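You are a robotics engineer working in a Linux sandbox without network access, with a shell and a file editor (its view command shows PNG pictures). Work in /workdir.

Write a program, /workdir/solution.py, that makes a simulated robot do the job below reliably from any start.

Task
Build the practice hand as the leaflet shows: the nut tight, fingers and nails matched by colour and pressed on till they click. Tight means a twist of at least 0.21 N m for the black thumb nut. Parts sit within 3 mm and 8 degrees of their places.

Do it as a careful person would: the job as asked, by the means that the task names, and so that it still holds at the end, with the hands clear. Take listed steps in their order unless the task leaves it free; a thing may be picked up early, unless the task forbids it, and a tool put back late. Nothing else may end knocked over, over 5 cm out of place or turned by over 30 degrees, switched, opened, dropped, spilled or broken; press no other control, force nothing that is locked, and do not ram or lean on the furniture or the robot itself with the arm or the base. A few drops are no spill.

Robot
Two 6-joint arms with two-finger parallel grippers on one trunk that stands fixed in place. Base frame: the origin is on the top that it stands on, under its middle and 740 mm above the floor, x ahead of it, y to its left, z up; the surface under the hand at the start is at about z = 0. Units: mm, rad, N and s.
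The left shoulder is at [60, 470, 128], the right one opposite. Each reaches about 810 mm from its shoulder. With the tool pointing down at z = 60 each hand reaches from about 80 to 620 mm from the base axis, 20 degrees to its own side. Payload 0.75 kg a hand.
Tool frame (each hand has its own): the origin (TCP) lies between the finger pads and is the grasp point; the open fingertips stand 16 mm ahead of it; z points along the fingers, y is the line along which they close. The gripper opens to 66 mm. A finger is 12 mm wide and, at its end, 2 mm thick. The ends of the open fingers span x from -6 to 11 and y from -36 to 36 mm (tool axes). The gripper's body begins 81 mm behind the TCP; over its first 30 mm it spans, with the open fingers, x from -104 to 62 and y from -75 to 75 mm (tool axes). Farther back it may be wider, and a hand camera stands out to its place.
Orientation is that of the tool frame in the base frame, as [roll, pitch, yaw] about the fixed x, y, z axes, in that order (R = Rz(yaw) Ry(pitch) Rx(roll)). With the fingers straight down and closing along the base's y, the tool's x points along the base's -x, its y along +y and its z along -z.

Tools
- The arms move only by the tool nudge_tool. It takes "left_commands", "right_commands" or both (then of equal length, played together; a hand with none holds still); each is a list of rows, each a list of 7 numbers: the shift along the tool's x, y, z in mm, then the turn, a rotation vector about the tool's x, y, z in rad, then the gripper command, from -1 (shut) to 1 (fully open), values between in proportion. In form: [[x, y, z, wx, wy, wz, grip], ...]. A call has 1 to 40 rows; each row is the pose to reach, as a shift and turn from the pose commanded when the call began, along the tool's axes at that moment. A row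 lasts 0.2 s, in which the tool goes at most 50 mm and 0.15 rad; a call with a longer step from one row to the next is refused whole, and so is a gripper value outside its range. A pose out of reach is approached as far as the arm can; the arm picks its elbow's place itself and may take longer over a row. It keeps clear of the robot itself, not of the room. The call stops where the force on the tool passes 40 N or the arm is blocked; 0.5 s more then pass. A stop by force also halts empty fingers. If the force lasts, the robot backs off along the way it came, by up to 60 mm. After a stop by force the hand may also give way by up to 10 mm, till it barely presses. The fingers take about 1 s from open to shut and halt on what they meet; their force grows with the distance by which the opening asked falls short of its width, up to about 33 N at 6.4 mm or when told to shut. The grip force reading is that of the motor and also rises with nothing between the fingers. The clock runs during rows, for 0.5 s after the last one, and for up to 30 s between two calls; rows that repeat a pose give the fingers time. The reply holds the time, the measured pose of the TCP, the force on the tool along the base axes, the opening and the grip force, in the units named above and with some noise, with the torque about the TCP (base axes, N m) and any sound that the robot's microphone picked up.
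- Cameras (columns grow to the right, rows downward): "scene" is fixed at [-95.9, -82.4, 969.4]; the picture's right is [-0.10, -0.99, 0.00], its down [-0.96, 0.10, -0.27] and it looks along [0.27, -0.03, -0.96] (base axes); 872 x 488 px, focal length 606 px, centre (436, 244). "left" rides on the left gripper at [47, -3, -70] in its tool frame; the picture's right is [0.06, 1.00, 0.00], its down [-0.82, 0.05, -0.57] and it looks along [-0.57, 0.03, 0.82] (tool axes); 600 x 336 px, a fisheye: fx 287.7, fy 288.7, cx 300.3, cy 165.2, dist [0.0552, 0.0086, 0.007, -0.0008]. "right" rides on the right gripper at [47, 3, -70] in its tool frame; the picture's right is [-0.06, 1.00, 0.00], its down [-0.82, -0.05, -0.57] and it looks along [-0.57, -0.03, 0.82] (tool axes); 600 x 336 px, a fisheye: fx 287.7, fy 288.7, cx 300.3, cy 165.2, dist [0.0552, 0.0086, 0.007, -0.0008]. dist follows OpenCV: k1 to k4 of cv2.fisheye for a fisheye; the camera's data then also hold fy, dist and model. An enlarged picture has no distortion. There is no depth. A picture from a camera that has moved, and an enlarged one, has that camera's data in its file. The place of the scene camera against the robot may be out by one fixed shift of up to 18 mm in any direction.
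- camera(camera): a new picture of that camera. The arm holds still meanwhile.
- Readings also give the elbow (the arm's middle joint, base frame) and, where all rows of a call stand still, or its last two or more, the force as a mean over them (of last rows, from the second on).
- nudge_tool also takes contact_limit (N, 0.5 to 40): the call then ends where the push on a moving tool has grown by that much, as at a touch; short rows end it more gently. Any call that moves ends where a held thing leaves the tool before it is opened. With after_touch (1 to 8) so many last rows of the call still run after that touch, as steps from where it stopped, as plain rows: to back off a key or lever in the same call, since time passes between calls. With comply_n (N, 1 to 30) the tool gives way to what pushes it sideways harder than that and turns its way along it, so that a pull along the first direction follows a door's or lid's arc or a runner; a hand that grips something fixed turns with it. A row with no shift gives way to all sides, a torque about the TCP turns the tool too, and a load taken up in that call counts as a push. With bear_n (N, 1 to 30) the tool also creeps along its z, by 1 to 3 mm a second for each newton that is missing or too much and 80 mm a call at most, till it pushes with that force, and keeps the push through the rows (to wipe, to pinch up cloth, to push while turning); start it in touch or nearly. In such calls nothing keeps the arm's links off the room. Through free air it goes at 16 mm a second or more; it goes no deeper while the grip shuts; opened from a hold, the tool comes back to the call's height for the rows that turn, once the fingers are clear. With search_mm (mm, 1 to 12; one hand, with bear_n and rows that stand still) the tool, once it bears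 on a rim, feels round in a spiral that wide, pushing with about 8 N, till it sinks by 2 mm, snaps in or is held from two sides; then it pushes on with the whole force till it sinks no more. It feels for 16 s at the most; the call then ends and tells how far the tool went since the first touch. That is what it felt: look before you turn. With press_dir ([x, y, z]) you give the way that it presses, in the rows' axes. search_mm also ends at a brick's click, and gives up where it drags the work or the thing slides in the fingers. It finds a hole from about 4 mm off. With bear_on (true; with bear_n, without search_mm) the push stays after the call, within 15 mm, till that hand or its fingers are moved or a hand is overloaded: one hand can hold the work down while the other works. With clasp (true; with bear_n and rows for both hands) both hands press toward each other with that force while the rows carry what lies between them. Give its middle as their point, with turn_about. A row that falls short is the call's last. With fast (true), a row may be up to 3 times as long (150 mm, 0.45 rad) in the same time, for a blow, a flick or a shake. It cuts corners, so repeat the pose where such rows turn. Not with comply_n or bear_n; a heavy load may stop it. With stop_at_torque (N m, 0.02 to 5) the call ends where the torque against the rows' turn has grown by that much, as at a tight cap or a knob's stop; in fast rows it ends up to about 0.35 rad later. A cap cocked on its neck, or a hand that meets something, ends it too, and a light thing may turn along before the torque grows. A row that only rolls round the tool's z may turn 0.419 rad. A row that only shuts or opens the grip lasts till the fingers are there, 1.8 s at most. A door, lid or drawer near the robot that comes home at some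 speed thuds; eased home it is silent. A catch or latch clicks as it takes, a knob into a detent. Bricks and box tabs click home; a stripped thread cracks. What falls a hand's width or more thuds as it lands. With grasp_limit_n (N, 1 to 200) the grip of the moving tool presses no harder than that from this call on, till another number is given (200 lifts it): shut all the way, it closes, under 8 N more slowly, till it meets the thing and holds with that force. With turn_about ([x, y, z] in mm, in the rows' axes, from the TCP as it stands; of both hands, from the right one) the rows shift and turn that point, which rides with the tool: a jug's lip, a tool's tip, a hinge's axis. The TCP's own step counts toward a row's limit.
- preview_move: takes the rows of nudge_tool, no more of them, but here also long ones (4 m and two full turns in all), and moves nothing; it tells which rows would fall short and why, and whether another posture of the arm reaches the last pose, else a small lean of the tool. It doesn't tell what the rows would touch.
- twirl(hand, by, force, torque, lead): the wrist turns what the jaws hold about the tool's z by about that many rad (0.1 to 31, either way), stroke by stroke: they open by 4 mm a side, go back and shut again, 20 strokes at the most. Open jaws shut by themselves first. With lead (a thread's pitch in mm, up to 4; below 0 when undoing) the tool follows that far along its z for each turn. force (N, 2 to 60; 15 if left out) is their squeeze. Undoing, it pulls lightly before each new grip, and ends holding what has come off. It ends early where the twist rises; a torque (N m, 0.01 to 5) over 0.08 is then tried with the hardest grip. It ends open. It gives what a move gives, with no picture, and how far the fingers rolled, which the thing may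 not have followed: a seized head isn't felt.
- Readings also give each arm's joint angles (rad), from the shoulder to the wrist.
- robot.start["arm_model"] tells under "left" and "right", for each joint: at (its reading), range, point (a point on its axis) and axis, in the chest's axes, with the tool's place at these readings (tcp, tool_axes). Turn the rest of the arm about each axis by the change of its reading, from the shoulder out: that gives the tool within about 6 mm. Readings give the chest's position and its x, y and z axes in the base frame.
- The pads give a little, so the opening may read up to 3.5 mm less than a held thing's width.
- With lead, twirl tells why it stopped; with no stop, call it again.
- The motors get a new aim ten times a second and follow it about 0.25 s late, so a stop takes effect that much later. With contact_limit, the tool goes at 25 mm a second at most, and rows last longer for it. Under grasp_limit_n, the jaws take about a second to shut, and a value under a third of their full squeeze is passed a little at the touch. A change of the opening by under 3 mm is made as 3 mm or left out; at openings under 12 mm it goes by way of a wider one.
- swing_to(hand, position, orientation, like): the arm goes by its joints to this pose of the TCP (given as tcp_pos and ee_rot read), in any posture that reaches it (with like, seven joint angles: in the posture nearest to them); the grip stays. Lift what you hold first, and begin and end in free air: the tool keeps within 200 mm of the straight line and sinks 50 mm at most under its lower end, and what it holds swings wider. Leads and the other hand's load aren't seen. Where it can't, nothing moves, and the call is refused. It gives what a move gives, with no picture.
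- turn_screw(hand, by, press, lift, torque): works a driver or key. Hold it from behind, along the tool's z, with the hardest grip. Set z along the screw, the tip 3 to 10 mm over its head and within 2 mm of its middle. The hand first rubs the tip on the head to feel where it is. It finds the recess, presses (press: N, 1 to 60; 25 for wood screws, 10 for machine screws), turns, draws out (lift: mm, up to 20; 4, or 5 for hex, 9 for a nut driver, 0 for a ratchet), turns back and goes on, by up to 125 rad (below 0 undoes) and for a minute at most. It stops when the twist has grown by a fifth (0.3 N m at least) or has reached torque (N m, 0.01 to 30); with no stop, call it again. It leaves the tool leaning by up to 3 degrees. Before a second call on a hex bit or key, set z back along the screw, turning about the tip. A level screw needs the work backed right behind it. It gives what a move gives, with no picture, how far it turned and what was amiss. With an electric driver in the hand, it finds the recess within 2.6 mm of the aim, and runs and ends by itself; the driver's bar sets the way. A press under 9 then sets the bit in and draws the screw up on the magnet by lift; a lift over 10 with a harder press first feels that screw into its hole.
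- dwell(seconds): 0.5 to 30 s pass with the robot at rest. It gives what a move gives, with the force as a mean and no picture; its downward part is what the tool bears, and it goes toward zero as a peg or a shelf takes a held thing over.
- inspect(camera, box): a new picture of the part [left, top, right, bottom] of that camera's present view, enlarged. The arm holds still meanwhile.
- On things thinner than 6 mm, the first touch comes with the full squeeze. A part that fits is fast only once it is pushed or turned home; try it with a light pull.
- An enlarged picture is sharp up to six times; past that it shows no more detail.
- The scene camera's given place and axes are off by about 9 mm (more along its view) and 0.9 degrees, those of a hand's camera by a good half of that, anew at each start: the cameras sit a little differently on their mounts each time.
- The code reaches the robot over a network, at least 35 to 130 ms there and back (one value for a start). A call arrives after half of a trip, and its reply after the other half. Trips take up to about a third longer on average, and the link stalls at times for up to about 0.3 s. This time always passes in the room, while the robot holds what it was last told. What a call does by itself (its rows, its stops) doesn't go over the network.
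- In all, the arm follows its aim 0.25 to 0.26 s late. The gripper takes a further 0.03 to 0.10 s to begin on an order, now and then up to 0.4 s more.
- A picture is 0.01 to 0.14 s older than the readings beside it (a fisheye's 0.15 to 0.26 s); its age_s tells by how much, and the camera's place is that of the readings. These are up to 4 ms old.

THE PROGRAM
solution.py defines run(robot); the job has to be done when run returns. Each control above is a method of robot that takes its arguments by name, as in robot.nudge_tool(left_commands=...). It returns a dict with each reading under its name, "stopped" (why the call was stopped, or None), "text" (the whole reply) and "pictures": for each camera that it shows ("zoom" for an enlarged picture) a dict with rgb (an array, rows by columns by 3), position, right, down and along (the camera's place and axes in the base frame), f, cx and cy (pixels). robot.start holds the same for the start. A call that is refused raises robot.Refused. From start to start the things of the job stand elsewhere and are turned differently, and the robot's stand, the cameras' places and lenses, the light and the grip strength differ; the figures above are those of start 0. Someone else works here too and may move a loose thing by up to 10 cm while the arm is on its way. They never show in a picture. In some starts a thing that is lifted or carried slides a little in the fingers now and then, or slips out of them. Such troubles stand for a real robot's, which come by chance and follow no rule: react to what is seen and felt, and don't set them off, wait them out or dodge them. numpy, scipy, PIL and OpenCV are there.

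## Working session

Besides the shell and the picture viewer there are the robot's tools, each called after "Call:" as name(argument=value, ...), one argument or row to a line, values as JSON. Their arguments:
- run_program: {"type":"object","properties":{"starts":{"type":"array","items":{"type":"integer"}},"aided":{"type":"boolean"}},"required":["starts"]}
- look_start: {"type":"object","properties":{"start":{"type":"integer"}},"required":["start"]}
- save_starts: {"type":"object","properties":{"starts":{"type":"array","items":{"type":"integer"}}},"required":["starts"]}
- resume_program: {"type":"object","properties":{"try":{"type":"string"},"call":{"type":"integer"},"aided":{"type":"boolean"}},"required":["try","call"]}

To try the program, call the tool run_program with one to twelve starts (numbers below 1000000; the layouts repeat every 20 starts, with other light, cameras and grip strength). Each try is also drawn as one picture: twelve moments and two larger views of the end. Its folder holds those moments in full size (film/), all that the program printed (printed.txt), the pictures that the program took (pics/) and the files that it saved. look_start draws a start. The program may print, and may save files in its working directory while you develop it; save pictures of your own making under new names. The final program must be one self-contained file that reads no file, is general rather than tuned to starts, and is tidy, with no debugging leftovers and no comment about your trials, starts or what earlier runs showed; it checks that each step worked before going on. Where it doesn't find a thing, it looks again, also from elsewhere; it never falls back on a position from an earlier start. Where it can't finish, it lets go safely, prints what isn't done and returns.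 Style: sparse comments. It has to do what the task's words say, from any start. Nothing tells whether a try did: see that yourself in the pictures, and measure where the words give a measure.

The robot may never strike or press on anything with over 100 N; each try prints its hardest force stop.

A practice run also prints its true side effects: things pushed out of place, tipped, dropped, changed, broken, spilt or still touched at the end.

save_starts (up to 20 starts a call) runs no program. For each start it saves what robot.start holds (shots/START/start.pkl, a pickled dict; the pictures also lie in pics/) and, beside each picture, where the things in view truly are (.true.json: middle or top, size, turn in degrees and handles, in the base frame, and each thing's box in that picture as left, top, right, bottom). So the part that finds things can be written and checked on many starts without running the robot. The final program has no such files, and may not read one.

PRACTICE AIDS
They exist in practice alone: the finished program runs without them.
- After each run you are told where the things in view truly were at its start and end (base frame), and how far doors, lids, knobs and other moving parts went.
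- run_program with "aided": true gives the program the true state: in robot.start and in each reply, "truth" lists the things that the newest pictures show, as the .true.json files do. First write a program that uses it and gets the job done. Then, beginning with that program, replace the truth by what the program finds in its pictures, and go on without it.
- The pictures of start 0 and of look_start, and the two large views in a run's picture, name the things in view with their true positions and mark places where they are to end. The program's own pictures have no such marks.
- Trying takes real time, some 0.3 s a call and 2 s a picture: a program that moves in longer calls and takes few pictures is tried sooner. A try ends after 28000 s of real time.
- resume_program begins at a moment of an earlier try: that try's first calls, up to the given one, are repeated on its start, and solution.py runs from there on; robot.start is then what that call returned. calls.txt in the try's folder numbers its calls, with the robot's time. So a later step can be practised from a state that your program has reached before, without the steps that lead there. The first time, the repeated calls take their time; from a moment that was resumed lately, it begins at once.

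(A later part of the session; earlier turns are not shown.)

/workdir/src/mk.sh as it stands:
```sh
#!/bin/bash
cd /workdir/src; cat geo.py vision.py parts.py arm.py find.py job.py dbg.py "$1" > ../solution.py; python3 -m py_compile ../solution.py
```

```bash
cd /workdir/src; cat parts.py find.py dbg.py
```

```text
# ---------------------------------------------------------------- the parts (mm, each in its own frame)

DARK, LIGHT, SKIN, NONE = (1 / 3,) * 3, (-1 / 3,) * 3, (-.6, 0, .6), (0, 0, 0)
TONES = {"blue": (.6, 0, -.6), "green": (.5, -.7, .2), "yellow": (0, -.7, .7), "orange": (-.6, 0, .6),
         "pink": (-.5, 1, -.5)}
HUES = dict(zip(TONES, (208, 105, 60, 22, 330)))
PEGS = {c: flat(x, y, 0, a * DEG) for c, (x, y, a) in zip(TONES, (
    (-47.1, 48, 122), (-106.5, 35.35, 156), (-113.25, 12.1, 172), (-113.25, -12.1, 188), (-106.5, -35.35, 204)))}
SLOT_AT = dict(zip(TONES, (38, 54, 63, 57, 40)))
FINGER_WIDTH = dict(zip(TONES, (18.3, 16.7, 16.7, 16.3, 15.1)))
POSTS = ((-86, 20, 37.7), (-86, -20, 37.7), (-66.7, 79.4, 41.7), (-154.9, 56.9, 41.7), (-174.5, 20.8, 41.7),
         (-168.6, -19.85, 41.7), (-142.1, -51.2, 41.7))
PIN, BOARD_TOP, PLATE_TOP, WASHER_RAIL, NAIL_STAND = -37, 8, 18, 16, 22
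STUD_TOP, NUT_SEAT, THREAD, PITCH = 80, 62, 7.5, 1.25


class Part:
    """features: what is fitted; probes, marks: what is searched for; keys: features that must match;
    period: the turn after which it looks the same; width: where it is gripped;
    home: its place in its parent's frame; rise: how far over that it first meets stud, peg or slot."""

    def __init__(self, name, features, probes, marks, keys, period=360, width=0, parent=None, home=None, rise=0, colour=None):
        self.name, self.features, self.probes, self.marks = name, features, np.vstack(probes), marks
        self.keys, self.period, self.width, self.opening = keys, period * DEG, width, min(width + 14, 66)
        self.parent, self.home, self.rise, self.colour = parent, home, rise, colour
        V = np.vstack([f.verts for f in features])
        self.hull = V[ConvexHull(V).vertices]
        self.middle = (V.min(0) + V.max(0)) / 2
        self.size = np.linalg.norm(V - self.middle, axis=1).max()

    def match(self, result):
        return np.prod([result.share(*key.split()) for key in self.keys]) ** (1 / len(self.keys))


def hole(x, z, r, tone=DARK, blend=0.):
    return Feature("hole", ring(x, 0, z, r), tone, False, 1, blend=blend, bore=r)


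def make_plate():
    edge = rect(-84.5, 0, 17.6, 235, 190, 19.8)
    F = [Feature("edge", prism(edge, BOARD_TOP), DARK, step=4, sigma=.15)]
    for x, y, z in POSTS:
        F += [Feature("post", prism(ring(x, y, z - .5, 4.5, 20), 16), DARK, step=2, sigma=.15,
                      keep=lambda P, z=z: (P[:, 2] > 19) & (P[:, 2] < z - 2)),
              Feature("top", ring(x, y, z, 3.5, 20), LIGHT, False, 2, .2)]
    for x, top, dark, r in ((0, STUD_TOP, 52, 3), (PIN, 61, 48, 2.4)):
        F += [Feature("post", prism(ring(x, 0, top - 1, 4, 20), 16), DARK, step=2, sigma=.15,
                      keep=lambda P, z=dark: (P[:, 2] > 19) & (P[:, 2] < z)),
              Feature("stud" if x == 0 else "pin", ring(x, 0, top, r), LIGHT, False, .6)]
    return Part("plate", F, [probes(rect(-84.5, 0, 14, 235, 190, 20), gap, DARK, 36) for gap in (5, 14)], [],
                ["edge", "post top"])


def make_block():
    pink = TONES["pink"]
    F = [Feature("edge", prism(rect(0, 0, 19.9, 73.8, 45.8), .1), pink, step=2)]
    F += [hole(x, 20, 4.6) for x in (-18.5, 18.5)]
    P = [probes(rect(0, 0, 13, 74, 46), 6, pink, 24, 2)] + [probes(ring(x, 0, 20, 4.6), 2.5, DARK, 6) for x in (-18.5, 18.5)]
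    return Part("pink block", F, P, [((18.5, 0, 20), 4.6, DARK), ((0, 0, 16), 29, pink)], ["edge", "hole"],
                180, 46, PLATE, shift(PIN / 2, 0, PLATE_TOP), 62)


def make_palm():
    back = [section(x, w, 0, h, .12, y) for x, y, w, h in
            ((-10, 0, 55, 22), (-55, -2.3, 73.4, 17.5), (-90, -.3, 80.4, 16.9), (-98, 0, 67, 16.8), (-103.3, 0, 23.6, 16.5))]
    wrist = [section(20.7, 35, 3.3, 18.7, .12), section(15.7, 48.3, 0, 22, .12), section(-12, 50.4, 0, 22, .12)]
    F = [hole(0, 22, 4.55), hole(PIN, 22, 4.55),
         Feature("edge", np.vstack(wrist), SKIN, step=2, sigma=.4, keep=lambda P: P[:, 0] > -3),
         Feature("edge", np.vstack(back), SKIN, step=3, sigma=.4,
                 keep=lambda P: (P[:, 0] < -57) | ((P[:, 1] < 0) & (P[:, 0] < -14))),
         Feature("ball", prism(np.array([[-50, 30, 0], [-31, 44, 0], [-8, 25, 0], [-30, 10, 0]]), 18))]
    P = [probes(ring(x, 0, 22, 4.5), 2.5, DARK, 6, 1.5) for x in (0, PIN)]
    for c, T in PEGS.items():
        peg = np.vstack([rect(0, 0, 10.7, 6.4, 3.5, .2, 2), prism(rect(0, 0, 10.2, 7.4, 4.5, .6, 2), 3.7)])
        F += [Feature("peg", peg, TONES[c], step=.8, keep=lambda P: P[:, 2] > 4.7).moved(T),
              Feature("tab", prism(rect(-.2, 0, 3.7, 24, 12.6, .8, 2), 0), SKIN, sigma=.2, keep=lambda P: P[:, 0] > 0).moved(T)]
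        P.append(probes(apply(T, rect(0, 0, 8, 8, 6)), 2.5, TONES[c], 6))
    return Part("palm", F, P, [((x, 0, 22), 4.5, DARK) for x in (0, PIN)], ["hole", "peg"],
                360, 50, PLATE, shift(z=38), 42)


def make_washer():
    F = [Feature("edge", prism(ring(0, 0, 2, 11, 36), 0), NONE, step=1.2, blend=1),
         hole(0, 2, 4.3, NONE, 1)]
    P = [probes(ring(0, 0, 2, 11), 2, LIGHT, 12), probes(ring(0, 0, 2, 4.3), 2, DARK, 8)]
    return Part("washer", F, P, [((0, 0, 2), 11, LIGHT), ((0, 0, 2), 4.3, DARK)], ["edge", "hole"],
                0, 22, PLATE, shift(z=60), 20)


def make_nut():
    F = [Feature("edge", prism(ring(0, 0, 15, 15, 12), 5), np.multiply(DARK, .5), blend=.6),
         Feature("face", ring(0, 0, 15, 15, 12), NONE, False, 2, blend=1),
         hole(0, 15, 4.3, np.multiply(DARK, .5), .8), Feature("hub", prism(ring(0, 0, 5, 8, 12), 0))]
    P = [probes(ring(0, 0, 10.5, 15.3), 5, DARK, 16, 2), probes(ring(0, 0, 15, 4.3), 2, DARK, 8)]
    return Part("thumb nut", F, P, [((0, 0, 10.5), 15.3, DARK)], ["edge", "hole"],
                30, 29, PLATE, shift(z=NUT_SEAT + THREAD), STUD_TOP - NUT_SEAT - THREAD)


def make_finger(c):
    s, w = SLOT_AT[c], FINGER_WIDTH[c]
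    body = [section(x, k * w, z0, z1, .66) for x, k, z0, z1 in
            ((-8.6, .75, 2.1, 14.8), (-6.1, 1, 0, 16.6), (s / 2, 1.02, 0, 16.3), (s - 10, .95, 0, 14.3))]
    tip = [section(s + x, k * w, z0, z1, .66) for x, k, z0, z1 in
           ((-12, .95, 0, 12), (4, .94, 0, 12), (8.5, .83, .7, 11.3), (11.7, .43, 3.5, 9.2))]
    F = [Feature("dot", ring(0, 0, 16.8, 3.95), np.multiply(TONES[c], .7), False, 1, blend=.4),
         Feature("slot", rect(s, 0, 12, 8.58, 4.55), DARK, False, 1, blend=.3),
         Feature("edge", np.vstack(body), SKIN, sigma=.3, keep=lambda P: P[:, 0] < s - 12),
         Feature("edge", np.vstack(tip), SKIN, sigma=.3, keep=lambda P: P[:, 0] > s - 6)]
    P = [probes(ring(0, 0, 16.8, 4), 2, TONES[c], 8), probes(rect(s, 0, 12, 8.4, 4.4), 2, DARK, 8),
         probes(rect(s / 2 + 1.5, 0, 9, s + 21, w + 1, 6), 3.5, SKIN, 16)]
    return Part(c + " finger", F, P, [((0, 0, 16.8), 4, TONES[c]), ((s, 0, 12), 3.2, DARK)], ["dot", "slot"],
                360, w, PALM, shift(z=4) @ PEGS[c], 6.7, c)


def make_nail(finger):
    c, V, a = finger.colour, [], np.linspace(0, np.pi, 15)
    for x in (0, .15, .5, 1, 1.7, 2.5, 3.7, 5, 6.5, 8, 10, 12, 14, 17, 29.4):
        wide, high = ((1 - (1 - min(x / r, 1)) ** e + 1e-4) ** (1 / e) for r, e in ((17, 2.36), (20, 3.3)))
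        y = (8 - .015 * max(x - 13, 0)) * wide * np.sign(np.cos(a)) * np.abs(np.cos(a)) ** .75
        z = 5.6 * high * np.abs(np.sin(a)) ** 1.6
        V.append(np.c_[x - 8.8 + .23 * z * (x > 29), y, z])
    V = np.vstack(V)
    rim = V[ConvexHull(V[:, :2]).vertices] * [1, 1, 0] + [0, 0, 2]
    return Part(c + " nail", [Feature("edge", V, np.multiply(TONES[c], .6), step=1, blend=.5)],
                [probes(rim, gap, TONES[c], 20) for gap in (1.5, 3)], [((6, 0, 2), 12, TONES[c])], ["edge"],
                360, 15.8, finger, shift(SLOT_AT[c], 0, 12), 6, c)


def jaws(width, tone=DARK):
    """The gripper as its own camera sees it, in the tool's frame."""
    tip = [[x, y, 16] for x in (-2.7, 8.35) for y in (0, 1.56)]
    end = [[x, y, -14] for x in (-13.5, 13.32) for y in (3.06, 15.13)]
    wedge = tip + [np.multiply(b, 2) - a for a, b in zip(tip, end)]
    root = [[x, y, z] for x in (-28, 26) for y in (7, 44) for z in (-30, -80)]
    F = [Feature("rail", prism(rect(-42, 0, -76, 124, 200), -110))]
    for side in (-1, 1):
        a, b, c = ((np.array(V, float) + [0, width / 2 - .1, 0]) * [1, side, 1] for V in (tip + end, wedge, root))
        F += [Feature("jaw%d" % side, a, tone, step=.7, keep=lambda P: P[:, 2] > -8)] if tone else \
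            [Feature("jaw", b), Feature("jaw", c)]
    return F


PLATE = make_plate()
BLOCK, PALM, WASHER, NUT = make_block(), make_palm(), make_washer(), make_nut()
FINGERS = [make_finger(c) for c in TONES]
NAILS = [make_nail(f) for f in FINGERS]
ORDER = [BLOCK, PALM, WASHER, NUT] + FINGERS + NAILS


# ---------------------------------------------------------------- finding things

GOOD, FAIR = .6, .48


def outline_probes(view, feats, T, gap, most=90):
    S = sample_edges(view, feats, T, 1.5)
    S = S[np.abs(S[:, 6:9]).sum(1) > 0]
    S = S[np.isfinite(view.colours(apply(T, S[:, :3]))[:, 0])]
    S = S[::len(S) // most + 1]
    out = gap * unit(np.cross(S[:, 3:6], S[:, :3] - (inv(T) @ view.cam)[:3, 3]))
    return np.c_[S[:, :3] - out, S[:, :3] + out, S[:, 6:9], 1 / np.sqrt(S[:, 10])]


def refind(view, feats, T, sigma, pivot=(0, 0, 0), match=Fit.share, gap=1.5):
    """Fits a thing known to be near T; where that matches badly, from other starting poses too."""
    best = fit([view], feats, T, sigma, min(max(sigma[:2]) * 1.3, 3), pivot=pivot)
    if match(best) < .85:
        rows = outline_probes(view, feats, T, gap)
        if len(rows) > 8:
            poses = T @ scatter(sigma, 3000, pivot)
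            for k in best_poses(view, rows, poses, 3, 2 * gap):
                U = polish(view, rows, poses[k], np.multiply(sigma, .3), pivot)
                best = max(best, fit([view], feats, U, sigma, 1.5, T, pivot), key=match)
    return best


def levelled(T, about):
    return pose(rz(yaw_of(T)), apply(T, about) - rz(yaw_of(T)) @ about)


def fit_lying(view, part, T, reach=2.5):
    """Fits a part that lies free; it counts as level unless a tilt explains the picture better."""
    loose = fit([view], part.features, T, (8, 8, 5, 7, 7, 10), reach, pivot=part.middle)
    if tilt_of(loose.T) > 25 * DEG and part.match(loose) > GOOD:
        return loose
    level = fit([view], part.features, levelled(loose.T, part.middle), (8, 8, 3, .4, .4, 10), 2, pivot=part.middle)
    tilted = tilt_of(loose.T) > 3 * DEG and loose.count() > 1.06 * level.count()
    return loose if tilted or part.match(loose) > part.match(level) + .1 else level


def colour_at(view, P):
    rgb = np.exp(view.colours(P)) - 12
    rgb = rgb[np.isfinite(rgb[:, 0])]
    hue = np.angle((rgb @ np.exp(2j * np.pi / 3 * np.arange(3))).sum())
    return min(HUES, key=lambda c: abs(wrap(HUES[c] * DEG - hue)))


def search(view, part, area, floor, avoid=()):
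    """The best match of a part within area (x0, x1, y0, y1) that is not at a place to avoid, or None."""
    yaws = np.arange(0, part.period or 1e-3, min(2.2 / part.size, 10 * DEG))
    tilts = [np.eye(3)]
    if part in FINGERS:
        tilts += [ry(a * DEG) for a in (-21, -11, 11, 21)]
    if part is NUT:
        tilts += [rotv(36 * DEG * d) for d in ring(0, 0, 0, 1, 12)]
    if part in NAILS and floor != NAIL_STAND:
        tilts += [ry(20 * DEG)]
    turns = np.array([rz(a) @ R for a in yaws for R in tilts])
    poses = []
    for point, radius, tone in part.marks:
        for spot in round_spots(view, area, floor + point[2], radius, tone, int(np.clip((area[1] - area[0]) / 16, 3, 14))):
            T = np.tile(np.eye(4), (len(turns), 1, 1))
            T[:, :3, :3], T[:, :3, 3] = turns, spot - turns @ point
            poses.append(T)
    if not poses:
        return None
    poses = np.concatenate(poses)
    middles = poses[:, :2, :3] @ part.middle + poses[:, :2, 3]
    for place, radius in avoid:
        free = np.linalg.norm(middles - place[:2], axis=1) > radius
        poses, middles = poses[free], middles[free]
    best, best_score = None, 0
    for k in best_poses(view, part.probes, poses, 4, 8) if len(poses) else ():
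        T = polish(view, part.probes, poses[k], (1.2, 1.2, 2, 2.5, 2.5, 80 / part.size), part.middle)
        if contrast(view, part.probes, T[None])[0] < .8 * best_score:
            continue
        result = fit_lying(view, part, T)
        score = contrast(view, part.probes, result.T[None])[0]
        if part.match(result) > .45 and score > .2 and score * part.match(result) > best_score \
                and (part not in NAILS or colour_at(view, apply(result.T, ring(5, 0, 4, 4, 12))) == part.colour):
            best, best_score = result, score * part.match(result)
    return best


def search_plate(view, poses):
    found = []
    for k in best_poses(view, PLATE.probes, poses, 4, 15):
        T = polish(view, PLATE.probes, poses[k], (5, 5, 5, 1.5, 1.5, 2), PLATE.middle)
        found.append(fit([view], PLATE.features, T, (20, 20, 20, 4, 4, 5), 7, pivot=PLATE.middle))
        if PLATE.match(found[-1]) > .8:
            break
    return max(found, key=PLATE.match)


def ball(point, radius):
    return np.asarray(point, float) + radius * np.vstack([np.eye(3), -np.eye(3), ring(0, 0, 0, 1, 4, np.pi / 4)])


def around(part, T, margin):
    return (apply(T, part.hull)[:, None] + ball((0, 0, 0), margin)).reshape(-1, 3)


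def calibrate_camera(arm):
    """Finds where the hand's camera truly sits, from the outline of the jaws."""
    view = arm.look(apply(arm.tool, np.vstack([ball((0, s * (arm.width / 2 + 3), 8), 20) for s in (-1, 1)])))
    view, feats = View(view.pictures, arm.given_mount), jaws(arm.width)
    rows = outline_probes(view, feats, np.eye(4), 1.)
    grid = np.mgrid[-16:16.1:1, -16:16.1:1, -16:16.1:4].reshape(3, -1).T
    poses = np.array([shift(*d) for d in grid @ arm.given_mount[:3, :3].T])
    best = max((fit([view], feats, poses[k], (10, 10, 10, .4, .4, .4), 1.5, pivot=TIP)
                for k in best_poses(view, rows, poses, 3, 2)), key=Fit.count)
    if min(best.share("jaw-1"), best.share("jaw1")) < .8:
        return False
    arm.mount = inv(best.T) @ arm.given_mount
    return True


def calibrate_joints(arm, sightings, mount):
    """Fits the joints' zero errors and the arm's place to (motor angles, true camera pose) pairs; gives the misfit."""
    sigma = np.r_[25, 25, 1, np.multiply([.1, .1, 4, .01, 3, 3, 3, 3, 3], DEG), .1, .1, .1, np.full(3, .2 * DEG)]

    def model(x):
        x = x * sigma
        return arm.shoulder @ twist(x[:6]), x[6:12], twist(x[12:]) @ mount

    def misfit(x):
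        base, offset, cam = model(x)
        errors = [untwist(cam @ inv(seen) @ base @ forward(q + offset)) for q, seen in sightings]
        return np.r_[np.ravel(errors / np.repeat([.7, .12 * DEG], 3)), x]

    result = least_squares(misfit, np.zeros(18), loss="soft_l1", f_scale=2)
    arm.base, arm.offset, arm.mount = model(result.x)
    return np.abs(result.fun[:-18]).max()




import pickle, time, os, traceback
class Rec:
    def __init__(s, robot):
        s.r, s.start, s.Refused, s.log, s.n = robot, robot.start, robot.Refused, [], 0
        s.log.append(('start', {}, {k: v for k, v in robot.start.items() if k != 'pictures'}))
        s.log[0][2]['pictures'] = {k: {a: b for a, b in p.items() if a != 'rgb'} for k, p in robot.start['pictures'].items()}
        s.pics = 0; REC[:] = [s]
    def __getattr__(s, name):
        def call(**k):
            s.n += 1
            try: r = getattr(s.r, name)(**k)
            except s.Refused as e:
                note('REFUSED', s.n, name, str(e)[:200]); s.log.append((name, k, str(e))); raise
            o = {a: b for a, b in r.items() if a != 'pictures'}
            if r.get('pictures'):
                s.pics += 1
                o['pictures'] = {a: dict({c: d for c, d in p.items() if c != 'rgb'}, n=s.pics) for a, p in r['pictures'].items()}
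            s.log.append((name, k, o))
            if r.get('stopped'): note('STOP', s.n, name, r['stopped'][:110])
            odd = [l for l in r['text'].split('\n') if name not in ('inspect', 'camera') and not l.startswith(('t:', 'left_', 'right_', 'chest')) and 'joints allow' not in l and not l.startswith(('stops so far', 'stopped in row'))]
            if odd: note('  #', s.n, name, ' / '.join(odd)[:400])
            return r
        return call
    def save(s): pickle.dump(s.log, open('log.pkl', 'wb'))
REC = []
np.set_printoptions(precision=2, suppress=True, linewidth=200, legacy='1.25')
ALL = [PLATE] + ORDER; BY = {p.name: p for p in ALL}
def checkpoint(job, tag):
    n = job.robot.n + getattr(job, 'n0', 0)
    st = dict(arms={a.name: {k: v for k, v in vars(a).items() if k not in ('robot', 'lens', 'reply', 'load')} for a in job.arms},
              load={a.name: a.load and a.load.name for a in job.arms}, todo=[p.name for p in job.todo], dropped=[p.name for p in job.dropped],
              scene_cam=job.scene_cam, at={p.name: T for p, T in job.at.items()}, built={p.name: T for p, T in job.built.items()},
              scene_lens=dict(job.scene_lens), lens={a.name: {k: v for k, v in a.lens.items() if k != 'rgb'} for a in job.arms}, n=n)
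    st['scene_lens']['rgb'] = st['scene_lens']['rgb'][:, :, :0]
    pickle.dump(st, open(f'st_{tag}.pkl', 'wb')); note(f'== {tag} call {n} cpu {time.process_time():.0f}')
def restore(robot, path):
    st = pickle.load(open(path, 'rb'))
    robot.start = dict(robot.start, pictures=dict(st['lens'], scene=st['scene_lens']))
    for a in st['arms']:
        if a + '_tcp_pos' not in robot.start:
            robot.start.update({k: v for k, v in robot.r.dwell(seconds=.5).items() if k != 'pictures'}); robot.n += 1
    job = Job(robot); job.n0 = st['n']; job.scene_cam = st['scene_cam']
    for a in job.arms: vars(a).update(st['arms'][a.name]); a.load = BY.get(st.get('load', {}).get(a.name))
    job.at = {BY[k]: v for k, v in st['at'].items()}; job.built = {BY[k]: v for k, v in st['built'].items()}
    job.todo = [BY[k] for k in st['todo']] if 'todo' in st else [p for p in ORDER if p not in job.built]
    job.dropped = {BY[k] for k in st.get('dropped', ())}
    return job
VIEWS = [0]
def show(view, things, tag):
    ims = []
    for pic in view.pictures[:3]:
        im = np.ascontiguousarray(np.clip(np.exp(pic.log) - 12, 0, 255).astype(np.uint8))
        for feats, T in things:
            S = sample_edges(view, feats, T, .4); p = pic.project(apply(inv(view.cam) @ T, S[:, :3]))
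            for q in p[pic.shows(p, 0)]: cv2.circle(im, (int(q[0] * 16), int(q[1] * 16)), 16, (0, 255, 255), -1, cv2.LINE_AA, 4)
        ims.append(im)
    VIEWS[0] += 1; os.makedirs('ov', exist_ok=True)
    cv2.imwrite(f'ov/{VIEWS[0]:03d}_{tag.replace(" ", "_")}.jpg', np.hstack(ims)[:, :, ::-1], [1, 80]); return VIEWS[0]
def u6(T): return untwist(T) / np.repeat([1, DEG], 3)
def note(*a): print(*a, file=open('notes.txt', 'a'))
_refind, _search = refind, search
def refind(view, feats, T, sigma, pivot=(0, 0, 0), *a, **k):
    r = _refind(view, feats, T, sigma, pivot, *a, **k)
    name = next((p.name for p in ALL if p.features is feats), 'asm'); n = show(view, [(feats, r.T)], name)
    note(f'  ov{n} {name} {r.share():.2f} d', u6(inv(T @ shift(*pivot)) @ r.T @ shift(*pivot)), ' '.join(f'{x} {r.count(x)}/{(r.names == x).sum()}' for x in dict.fromkeys(r.names)))
    return r
def search(view, part, area, floor, *a, **k):
    r = _search(view, part, area, floor, *a, **k)
    n = show(view, [(part.features, r.T)] if r else [], part.name) if view.pictures[0].size[0] == 600 else '-'
    col = r and part in FINGERS and colour_at(view, apply(r.T, ring(0, 0, 16.8, 2, 8)))
    note(f'  ov{n} search {part.name} floor {floor:.0f}', r and (apply(r.T, part.middle), round(yaw_of(r.T) / DEG, 1), round(tilt_of(r.T) / DEG, 1), round(part.match(r), 2), col))
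    return r
def spy(cls, name, after, before=None):
    f = getattr(cls, name) if cls else globals()[name]
    def g(*a, **k):
        n = REC[0].n
        if before: before(*a, **k)
        try: r = f(*a, **k)
        except Exception as e:
            if name in ('pick', 'insert', 'measure_parent', 'get_ready', 'build'): note('EXC', name, repr(e), 'call', REC[0].n, 'tips', [x.tip for x in a[0].arms])
            if name in ('get_ready', 'build') and not isinstance(e, Trouble): print(traceback.format_exc()[-900:])
            raise
        if after: after(r, REC[0].n - n, *a, **k)
        return r
    setattr(cls, name, g) if cls else globals().update({name: g})
spy(Arm, 'settle', lambda ok, n, s, T, point=TIP, *a, **k: note('  settle', ok, n, np.array(s.miss(T, point)), logr(s.tool[:3, :3] @ T[:3, :3].T) / DEG, (s.slack * 1000).round().astype(int).tolist()))
spy(Arm, 'sink', lambda ok, n, s, *a, **k: note('    sink', s.tip, s.force, s.width))
spy(Job, 'lower', lambda r, n, s, arm, *a: note('  lower', round(r, 1), arm.force))
spy(Job, 'pick', lambda r, n, s, arm, part: note('picked', part.name, 'width', arm.width, 'tip in part', apply(inv(arm.held), TIP), 'tilt', round(tilt_of(DOWN @ arm.held) / DEG, 1), 'camera x', round(inv(arm.held)[0, 0], 2)))
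spy(Job, 'descend', lambda r, n, s, arm, T: note('  descend', np.array(arm.miss(T))))
spy(Job, 'offset', lambda r, n, s, arm, part, *a: note('offset', part.name, r is not None and r / np.repeat([1, DEG], 3), 'clicked', arm.clicked))
spy(Job, 'press', lambda r, n, s, part, place, f: note('pressed', part.name, r, 'place', (s.at[PLATE] @ place)[:3, 3]))
spy(Arm, 'push', lambda ok, n, s, d, *a: note('    push', round(d, 1), s.tip, s.force, s.width))
spy(Job, 'plug', lambda r, n, s, arm, seat, point, home: note('plug', r, u6(inv(s.at[PLATE] @ home) @ arm.tool @ arm.held)))
spy(Job, 'plug', None, lambda s, arm, seat, point, home: CUR.update(seat=seat, point=point, R=(s.at[PLATE] @ home)[:3, :3]))
CUR = {}
spy(Arm, 'creep', lambda ok, n, s, d: CUR and s.load and s.load.colour and note('  touch', CUR['R'].T @ (apply(s.tool, CUR['point']) - apply(CUR['seat'], CUR['point'])), s.force[2]))
spy(Job, 'grip_nut', lambda r, n, s, arm, o: note('  nut', u6(s.built[NUT])[2:5], arm.width, s.at[PLATE][:2, 3]))
spy(Job, 'tighten', lambda r, n, s, arm, f: note('tighten', r, 'friction', f, np.array([l[2]['right_torque'][2] for l in REC[0].log[-n:]])))
spy(Job, 'put_on', None, lambda s, arm, part: checkpoint(s, part.name.replace(' ', '_')))
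spy(Job, 'screw_down', None, lambda s, arm: checkpoint(s, 'screw'))
spy(Job, 'finish', None, lambda s: checkpoint(s, 'end'))
spy(Job, 'find_plate', lambda r, n, s: note('plate', u6(s.at[PLATE])))
spy(None, 'calibrate_joints', lambda r, n, arm, *a: note('  calibrated', arm.name, round(r, 1), arm.offset / DEG, arm.mount[:3, 3]))
for _n in ('insert', 'measure_parent', 'get_ready', 'build'): spy(Job, _n, None)
_run = run
def run(robot):
    robot = Rec(robot)
    try: globals().get('test', _run)(robot)
    finally: robot.save()
```

```bash
cd /workdir/src; cat geo.py vision.py; ./mk.sh t_none.py
```

```text
import re

import cv2
import numpy as np
from scipy.optimize import least_squares
from scipy.spatial import ConvexHull
from scipy.spatial.transform import Rotation as Rot

# ---------------------------------------------------------------- geometry

DEG = np.pi / 180


def rotv(v):
    return Rot.from_rotvec(v).as_matrix()


def logr(R):
    return Rot.from_matrix(R).as_rotvec()


def rx(a):
    return rotv([a, 0, 0])


def ry(a):
    return rotv([0, a, 0])


def rz(a):
    return rotv([0, 0, a])


def pose(R=np.eye(3), p=(0, 0, 0)):
    T = np.eye(4)
    T[:3, :3], T[:3, 3] = R, p
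    return T


def shift(x=0., y=0., z=0.):
    return pose(p=(x, y, z))


def flat(x, y, z, yaw=0.):
    return pose(rz(yaw), (x, y, z))


def spun(degrees):
    return pose(rz(degrees * DEG))


def inv(T):
    return pose(T[:3, :3].T, -T[:3, :3].T @ T[:3, 3])


def apply(T, P):
    return np.asarray(P, float) @ T[:3, :3].T + T[:3, 3]


def twist(v):
    return pose(rotv(v[3:]), v[:3])


def untwist(T):
    return np.r_[T[:3, 3], logr(T[:3, :3])]


def yaw_of(T):
    return np.arctan2(T[1, 0] - T[0, 1], T[0, 0] + T[1, 1])


def tilt_of(T):
    return np.arccos(np.clip(T[2, 2], -1, 1))


def wrap(a):
    return (a + np.pi) % (2 * np.pi) - np.pi


def norm(v):
    return float(np.linalg.norm(v))


def unit(v):
    v = np.asarray(v, float)
    return v / np.maximum(np.linalg.norm(v, axis=-1, keepdims=True), 1e-12)


def ring(x, y, z, r, n=24, phase=0.):
    a = phase + np.arange(n) * 2 * np.pi / n
    return np.c_[x + r * np.cos(a), y + r * np.sin(a), np.full(n, z)]


def rect(x, y, z, length, width, r=0., n=4):
    out = []
    for k, (sx, sy) in enumerate(((1, 1), (-1, 1), (-1, -1), (1, -1))):
        for a in (k + np.linspace(0, 1, n + 1 if r else 1)) * np.pi / 2:
            out.append([x + sx * (length / 2 - r) + r * np.cos(a), y + sy * (width / 2 - r) + r * np.sin(a), z])
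    return np.array(out)


def prism(outline, z):
    return np.vstack([outline, np.c_[outline[:, :2], np.full(len(outline), z)]])


def section(x, width, z0, z1, power, y=0.):
    a = (np.arange(20) + .5) * np.pi / 10
    c, s = (np.sign(v) * np.abs(v) ** power for v in (np.cos(a), np.sin(a)))
    return np.c_[np.full(20, x), y + width / 2 * c, (z0 + z1) / 2 + (z1 - z0) / 2 * s]


def turned(R, about):
    return pose(R, np.asarray(about, float) - R @ about)


# ---------------------------------------------------------------- pictures

class Picture:
    def __init__(self, p):
        self.f, self.centre = p["f"], np.array([p["cx"], p["cy"]]) - .5
        self.log = np.log(cv2.GaussianBlur(p["rgb"].astype(np.float32), (0, 0), .8) + 12)
        self.size = np.array(p["rgb"].shape[1::-1])

    def project(self, X):
        return X[..., :2] / np.maximum(X[..., 2:], 1e-3) * self.f + self.centre

    def shows(self, p, border=4):
        return (p > border).all(-1) & (p < self.size - border).all(-1)

    def read(self, p):
        p = p.astype(np.float32)
        return cv2.remap(self.log, p[..., 0], p[..., 1], cv2.INTER_LINEAR, borderMode=cv2.BORDER_REPLICATE)


class View:
    """Pictures from one camera pose, with the (features, pose) pairs that may stand in their way."""

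    def __init__(self, pictures, cam, others=()):
        self.pictures, self.cam, self.others = sorted(pictures, key=lambda p: -p.f), cam, list(others)

    def behind(self, others):
        return View(self.pictures, self.cam, self.others + list(others))

    def colours(self, P):
        X = apply(inv(self.cam), P).reshape(-1, 3)
        out = np.full(X.shape, np.nan, np.float32)
        todo = np.flatnonzero(X[:, 2] > 5)
        for pic in self.pictures:
            p = pic.project(X[todo])
            ok = pic.shows(p, 1)
            p = np.rint(p[ok]).astype(int)
            out[todo[ok]] = pic.log[p[:, 1], p[:, 0]]
            todo = todo[~ok]
        return out.reshape(np.shape(P))


def camera_pose(p):
    return pose(Rot.from_matrix(np.array([p["right"], p["down"], p["along"]]).T).as_matrix(), p["position"])


def fisheye_pixel(c, u, v):
    r = max(np.hypot(u, v), 1e-9)
    t = np.arctan(r)
    d = t * np.polyval([*c["dist"][::-1], 1], t * t) / r
    return c["cx"] + c["f"] * u * d, c["cy"] + c["fy"] * v * d


def fisheye_ray(c, x, y):
    a, b = (x - c["cx"]) / c["f"], (y - c["cy"]) / c["fy"]
    t = d = max(np.hypot(a, b), 1e-9)
    for _ in range(8):
        t = d / np.polyval([*c["dist"][::-1], 1], t * t)
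    return a * np.tan(t) / d, b * np.tan(t) / d


def fisheye_box(c, X):
    """A strip of the fisheye picture whose enlargement, a square, holds the camera-frame points."""
    uv = np.clip(X[:, :2] / np.maximum(X[:, 2:], 5), -1.5, 1.5)
    lo, hi = uv.min(0), uv.max(0)
    u, v = (lo + hi) / 2
    v = np.clip(v, -.58, .58)
    s = min(max(hi[0] - u, hi[1] - v, v - lo[1], .14), 1.6)
    u = np.clip(u, s - 1.65, 1.65 - s)
    x0, x1, y = fisheye_pixel(c, u - s, v)[0], fisheye_pixel(c, u + s, v)[0], fisheye_pixel(c, u, v)[1]
    gain = .7 * c["f"] / (1 + u * u + v * v + s * s)
    for _ in range(14):
        y, x0 = np.clip(y, 5, 331), np.clip(x0, 0, 585)
        x1 = np.clip(x1, x0 + 12, 600)
        box = [x0, y - 5, x1, y + 5]
        P = np.array([fisheye_ray(c, a, b) for a in box[::2] for b in box[1::2]])
        x0 += gain * (u - s - P[:, 0].min())
        x1 += gain * (u + s - P[:, 0].max())
        y += gain * (v - (P[:, 1].min() + P[:, 1].max()) / 2)
    return [int(round(k)) for k in box]


# ---------------------------------------------------------------- edge fitting

class Feature:
    """A flat loop, or the outline of a convex solid. Outward across its edge, tone . log(rgb) rises;
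    blend is the weight of a change of any kind. Without a tone it only hides things.
    bore is the radius of a hole that goes from the loop right through the part."""

    def __init__(self, name, verts, tone=None, solid=True, step=1.5, sigma=.08, keep=None, blend=0., bore=0.):
        self.name, self.verts, self.tone, self.solid = name, np.asarray(verts, float), tone, solid
        self.step, self.sigma, self.keep, self.blend, self.bore = step, sigma, keep, blend, bore
        self.planes = np.unique(ConvexHull(self.verts).equations.round(5), axis=0) if solid else None

    def moved(self, T):
        keep = self.keep and (lambda P: self.keep(apply(inv(T), P)))
        return Feature(self.name, apply(T, self.verts), self.tone, self.solid, self.step, self.sigma, keep, self.blend)

    def outline(self, T):
        """Vertices in clockwise order in the picture, for the part at T in the camera's frame."""
        X = apply(T, self.verts)
        d = unit(X.mean(0))
        if (X @ d).min() < 1:
            return None
        if not self.solid:
            facing = unit(np.cross(X - X[0], np.roll(X, -1, 0) - X[0]).sum(0)) @ d < -.15
            return self.verts[::-1] if facing else None
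        a = unit(np.cross([0, 1, .01], d))
        return self.verts[ConvexHull(np.c_[X @ a, X @ np.cross(d, a)] / (X @ d)[:, None]).vertices]

    def samples(self, T):
        V = None if self.tone is None else self.outline(T)
        if V is None:
            return np.zeros((0, 3)), np.zeros((0, 3))
        P, along = walk(V, self.step)
        ok = self.keep(P) if self.keep else slice(None)
        return P[ok], along[ok]


def walk(V, step):
    sides = np.roll(V, -1, 0) - V
    ends = np.r_[0, np.cumsum(np.linalg.norm(sides, axis=1))]
    n = max(int(ends[-1] / step), 6)
    s = (np.arange(n) + .5) * ends[-1] / n
    k = np.searchsorted(ends, s) - 1
    return V[k] + unit(sides[k]) * (s - ends[k])[:, None], unit(sides[k])


def hidden(X, things, margin=.4, skip=None):
    """Which camera-frame points lie behind a solid of the (features, pose) pairs, or in line with a jaw."""
    out = np.zeros(len(X), bool)
    near = 1 - (4 * margin + .5) / np.linalg.norm(X, axis=1)
    for feats, T in things:
        back = inv(T)
        eye, P = back[:3, 3], apply(back, X)
        blocked = np.ones(len(X), bool)
        for f in (f for f in feats if f.bore):
            middle = f.verts.mean(0)
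            passes = [eye + (P - eye) * np.minimum((z - eye[2]) / (P[:, 2:] - eye[2] - 1e-9), 1) for z in (0, middle[2])]
            blocked &= np.linalg.norm((passes - middle)[..., :2], axis=2).max(0) > f.bore - margin
        for f in feats:
            if f.solid and f is not skip:
                a = f.planes[:, :3] @ eye + f.planes[:, 3] - margin
                b = (P - eye) @ f.planes[:, :3].T
                t = -a / np.where(np.abs(b) < 1e-9, 1e-9, b)
                enter = np.where(b < 0, t, 0).max(1)
                out |= blocked & (enter < np.where(b >= 0, t, np.inf).min(1)) & (enter < near + (f.name == "jaw"))
    return out


def sample_edges(view, feats, T, margin):
    """Rows of: point, direction, tone, blend, sigma and feature number, for the edges in sight."""
    back = inv(view.cam)
    rows = [np.zeros((0, 12))]
    for k, f in enumerate(feats):
        P, along = f.samples(back @ T)
        if len(P):
            ok = ~hidden(apply(back @ T, P), [(feats, back @ T)], .1, f)
            rows.append(np.c_[P, along, np.tile([*f.tone, f.blend, f.sigma, k], (len(P), 1))][ok])
    S = np.vstack(rows)
    X = apply(back @ T, S[:, :3])
    return S[(X[:, 2] > 10) & ~hidden(X, [(f, back @ U) for f, U in view.others], margin)]


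def response(slope, S):
    return np.einsum("nsc,nc->ns", slope, S[:, 6:9]) + S[:, 9:10] * np.sqrt(np.square(slope).mean(2))


def find_edges(view, S, T, reach):
    """Searches across each sampled edge, reach mm either way; gives the plane through the eye and what it finds."""
    T = inv(view.cam) @ T
    X, X2 = apply(T, S[:, :3]), apply(T, S[:, :3] + .1 * S[:, 3:6])
    n = len(X)
    plane, strength, grain, seen = np.zeros((n, 3)), np.zeros(n), np.ones(n), np.zeros(n, bool)
    for pic in view.pictures:
        k = np.flatnonzero(pic.shows(pic.project(X)) & ~seen)
        if len(k) == 0:
            continue
        seen[k] = True
        p = pic.project(X[k])
        t = unit(pic.project(X2[k]) - p)
        out = np.c_[t[:, 1], -t[:, 0]]
        m = unit(np.cross(X[k], X2[k]))
        px_mm = pic.f / X[k, 2] / np.hypot(m[:, 0], m[:, 1])
        span = np.maximum(reach * px_mm, 2.5)
        half = int(np.clip(span.max(), 5, 24))
        step = np.maximum(span / half, .5)
        line = p[:, None] + (np.arange(-half - 2, half + 3) * step[:, None])[..., None] * out[:, None]
        profile = sum(pic.read(line + a * t[:, None]) for a in (-1.5, 0, 1.5)) / 3
        slope = (profile[:, 2:] - profile[:, :-2]) / np.minimum(step, 1.5)[:, None, None]
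        g = response(slope, S[k])
        peak = np.where((g[:, 1:-1] >= g[:, :-2]) & (g[:, 1:-1] >= g[:, 2:]), g[:, 1:-1], 0)
        places, r = np.arange(-half, half + 1), np.arange(len(k))
        best = np.argmax(peak * np.exp(-.7 * (places / half) ** 2), 1)
        # the logarithm finds an edge in any light, but shifts it toward the dark side
        g = response(slope * np.exp(profile[:, 1:-1] - profile[r, best + 2, None]), S[k])
        top = np.argmax(np.where(np.abs(places + half - best[:, None]) * step[:, None] <= 2, g[:, 1:-1], -9), 1)
        a, b, c = g[r, top], g[r, top + 1], g[r, top + 2]
        d = (top - half + np.clip((c - a) / np.maximum(2 * (2 * b - a - c), 1e-6), -.5, .5)) * step
        q = (p + d[:, None] * out - pic.centre) / pic.f
        plane[k] = unit(np.c_[out, -(q * out).sum(1)])
        strength[k], grain[k] = peak[r, best], np.maximum(step / 2, 1) / px_mm
    return plane @ view.cam[:3, :3].T, strength, grain, seen


class Fit:
    def __init__(self, T, cov, names, good):
        self.T, self.cov, self.names, self.good = T, cov, names, good

    def count(self, *names):
        return int(self.good[np.isin(self.names, names)].sum() if names else self.good.sum())

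    def share(self, *names):
        return self.count(*names) / max(np.isin(self.names, names).sum() if names else len(self.names), 6)

    def spread(self, point=(0, 0, 0)):
        J = np.c_[np.eye(3), np.cross(np.eye(3), point).T]
        return np.sqrt(np.diag(J @ self.cov @ J.T))


def fit(views, feats, T, prior, reach=3., centre=None, pivot=(0, 0, 0)):
    """Refines a part's pose T. prior: sigmas (mm, degrees) of the pivot about the pose centre, in the part's axes."""
    A = np.eye(6)
    A[:3, 3:] = np.cross(np.eye(3), pivot).T
    W0 = A.T @ np.diag(1 / np.square(np.r_[prior[:3], np.multiply(prior[3:], DEG)])) @ A
    centre = T if centre is None else centre
    reaches = [reach, reach]
    while reaches[-1] > .5:
        reaches.append(max(reaches[-1] * .55, .5))
    for reach in reaches + [.5]:
        rows = []
        for view in views:
            S = sample_edges(view, feats, T, .3 + reach / 3)
            m, strength, grain, seen = find_edges(view, S, T, reach)
            rows.append(np.c_[S[:, :3], m, m @ view.cam[:3, 3], np.hypot(S[:, 10], .35 * grain),
                              np.clip(strength / EDGE_FLOOR - 1, 0, 1), S[:, 11]][seen])
        E = np.vstack(rows)
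        P, m, level, sigma, trust = E[:, :3], E[:, 3:6], E[:, 6], E[:, 7], E[:, 8]
        for cut in (2 * reach, reach, reach * .6, reach * .4):
            e = (apply(T, P) * m).sum(1) - level
            w = trust * np.clip(1 - (e / np.maximum(cut, 3 * sigma)) ** 2, 0, 1) ** 2 / (sigma ** 2 + (reach / 10) ** 2)
            local = m @ T[:3, :3]
            J = np.c_[local, np.cross(P, local)]
            H = J.T @ (J * w[:, None]) / 4 + W0
            T = T @ twist(-np.linalg.solve(H, J.T @ (w * e) / 4 + W0 @ untwist(inv(centre) @ T)))
    names = np.array([f.name for f in feats])[E[:, 9].astype(int)]
    return Fit(T, np.linalg.inv(H), names, (trust > .3) & (np.abs(e) < 2.5 * sigma))


EDGE_FLOOR = .04


# ---------------------------------------------------------------- coarse search

def probes(loop, gap, tone, n, weight=1., keep=None):
    """Rows of: point inside, point outside, tone and weight, round an anticlockwise flat loop."""
    P, along = walk(loop, np.linalg.norm(np.roll(loop, -1, 0) - loop, axis=1).sum() / (n + .5))
    out = np.cross(along, [0, 0, 1]) * gap
    rows = np.c_[P - out, P + out, np.tile([*tone, 0], (len(P), 1))]
    rows = rows[keep(P)] if keep else rows
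    rows[:, 9] = weight / len(rows)
    return rows


def contrast(view, rows, poses):
    """How well the probes match at each pose, from -1 to 1."""
    out = []
    for k in range(0, len(poses), 2000):
        T = poses[k:k + 2000]
        a, b = (view.colours(P @ T[:, :3, :3].transpose(0, 2, 1) + T[:, None, :3, 3]) for P in (rows[:, :3], rows[:, 3:6]))
        c = np.nan_to_num(np.einsum("npc,pc->np", b - a, rows[:, 6:9]))
        out.append(np.tanh(c / .25) @ rows[:, 9] / rows[:, 9].sum())
    return np.concatenate(out)


def scatter(sigma, n, about=(0, 0, 0)):
    v = RANDOM.normal(size=(n, 6)) * np.r_[sigma[:3], np.multiply(sigma[3:], DEG)]
    v[0] = 0
    D = np.tile(np.eye(4), (n, 1, 1))
    D[:, :3, :3] = Rot.from_rotvec(v[:, 3:]).as_matrix()
    D[:, :3, 3] = v[:, :3] + about - D[:, :3, :3] @ np.asarray(about, float)
    return D


def best_poses(view, rows, poses, count, apart):
    """Numbers of the best matching poses that differ from each other."""
    score = contrast(view, rows, poses)
    order = np.argsort(-score)[:600]
    marks = rows[::max(len(rows) // 6, 1), :3] @ poses[order, :3, :3].transpose(0, 2, 1) + poses[order, None, :3, 3]
    out = []
    while len(order) and len(out) < count:
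        out.append(order[0])
        far = np.linalg.norm(marks - marks[0], axis=2).max(1) > apart
        order, marks = order[far], marks[far]
    return out


def polish(view, rows, T, sigma, about):
    for scale in (1, .6, .35):
        poses = T @ scatter(np.multiply(sigma, scale), 250, about)
        poses = poses[np.argsort(-contrast(view, rows, poses))[:8]]
        T = poses[0] @ twist(np.mean([untwist(inv(poses[0]) @ U) for U in poses], 0))
    return T


def round_spots(view, area, z, radius, tone, count):
    """Middles of the clearest round patches at height z; area is x0, x1, y0, y1."""
    xs, ys = np.meshgrid(np.arange(*area[:2]), np.arange(*area[2:]))
    level = np.einsum("yxc,c->yx", view.colours(np.stack([xs, ys, np.full(xs.shape, z)], -1)), tone)
    pad, gap = int(radius * 1.5 + 3), max(1.5, .3 * radius)
    level = np.pad(level, pad, constant_values=np.nan)
    score = np.zeros(xs.shape, np.float32)
    for d in ring(0, 0, 0, 1, 12):
        (i, j), (k, m) = (pad + np.rint(d[1::-1] * r).astype(int) for r in (radius - gap, radius + gap))
        c = level[k:k + xs.shape[0], m:m + xs.shape[1]] - level[i:i + xs.shape[0], j:j + xs.shape[1]]
        score += np.tanh(np.nan_to_num(c) / .3)
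    score = cv2.GaussianBlur(score, (0, 0), .8)
    peaks = np.argwhere((score >= cv2.dilate(score, np.ones((7, 7), np.uint8))) & (score > 1.5))
    peaks = peaks[np.argsort(-score[tuple(peaks.T)])[:count]]
    return [np.array([xs[i, j], ys[i, j], z]) for i, j in peaks]


RANDOM = np.random.default_rng(0)
```

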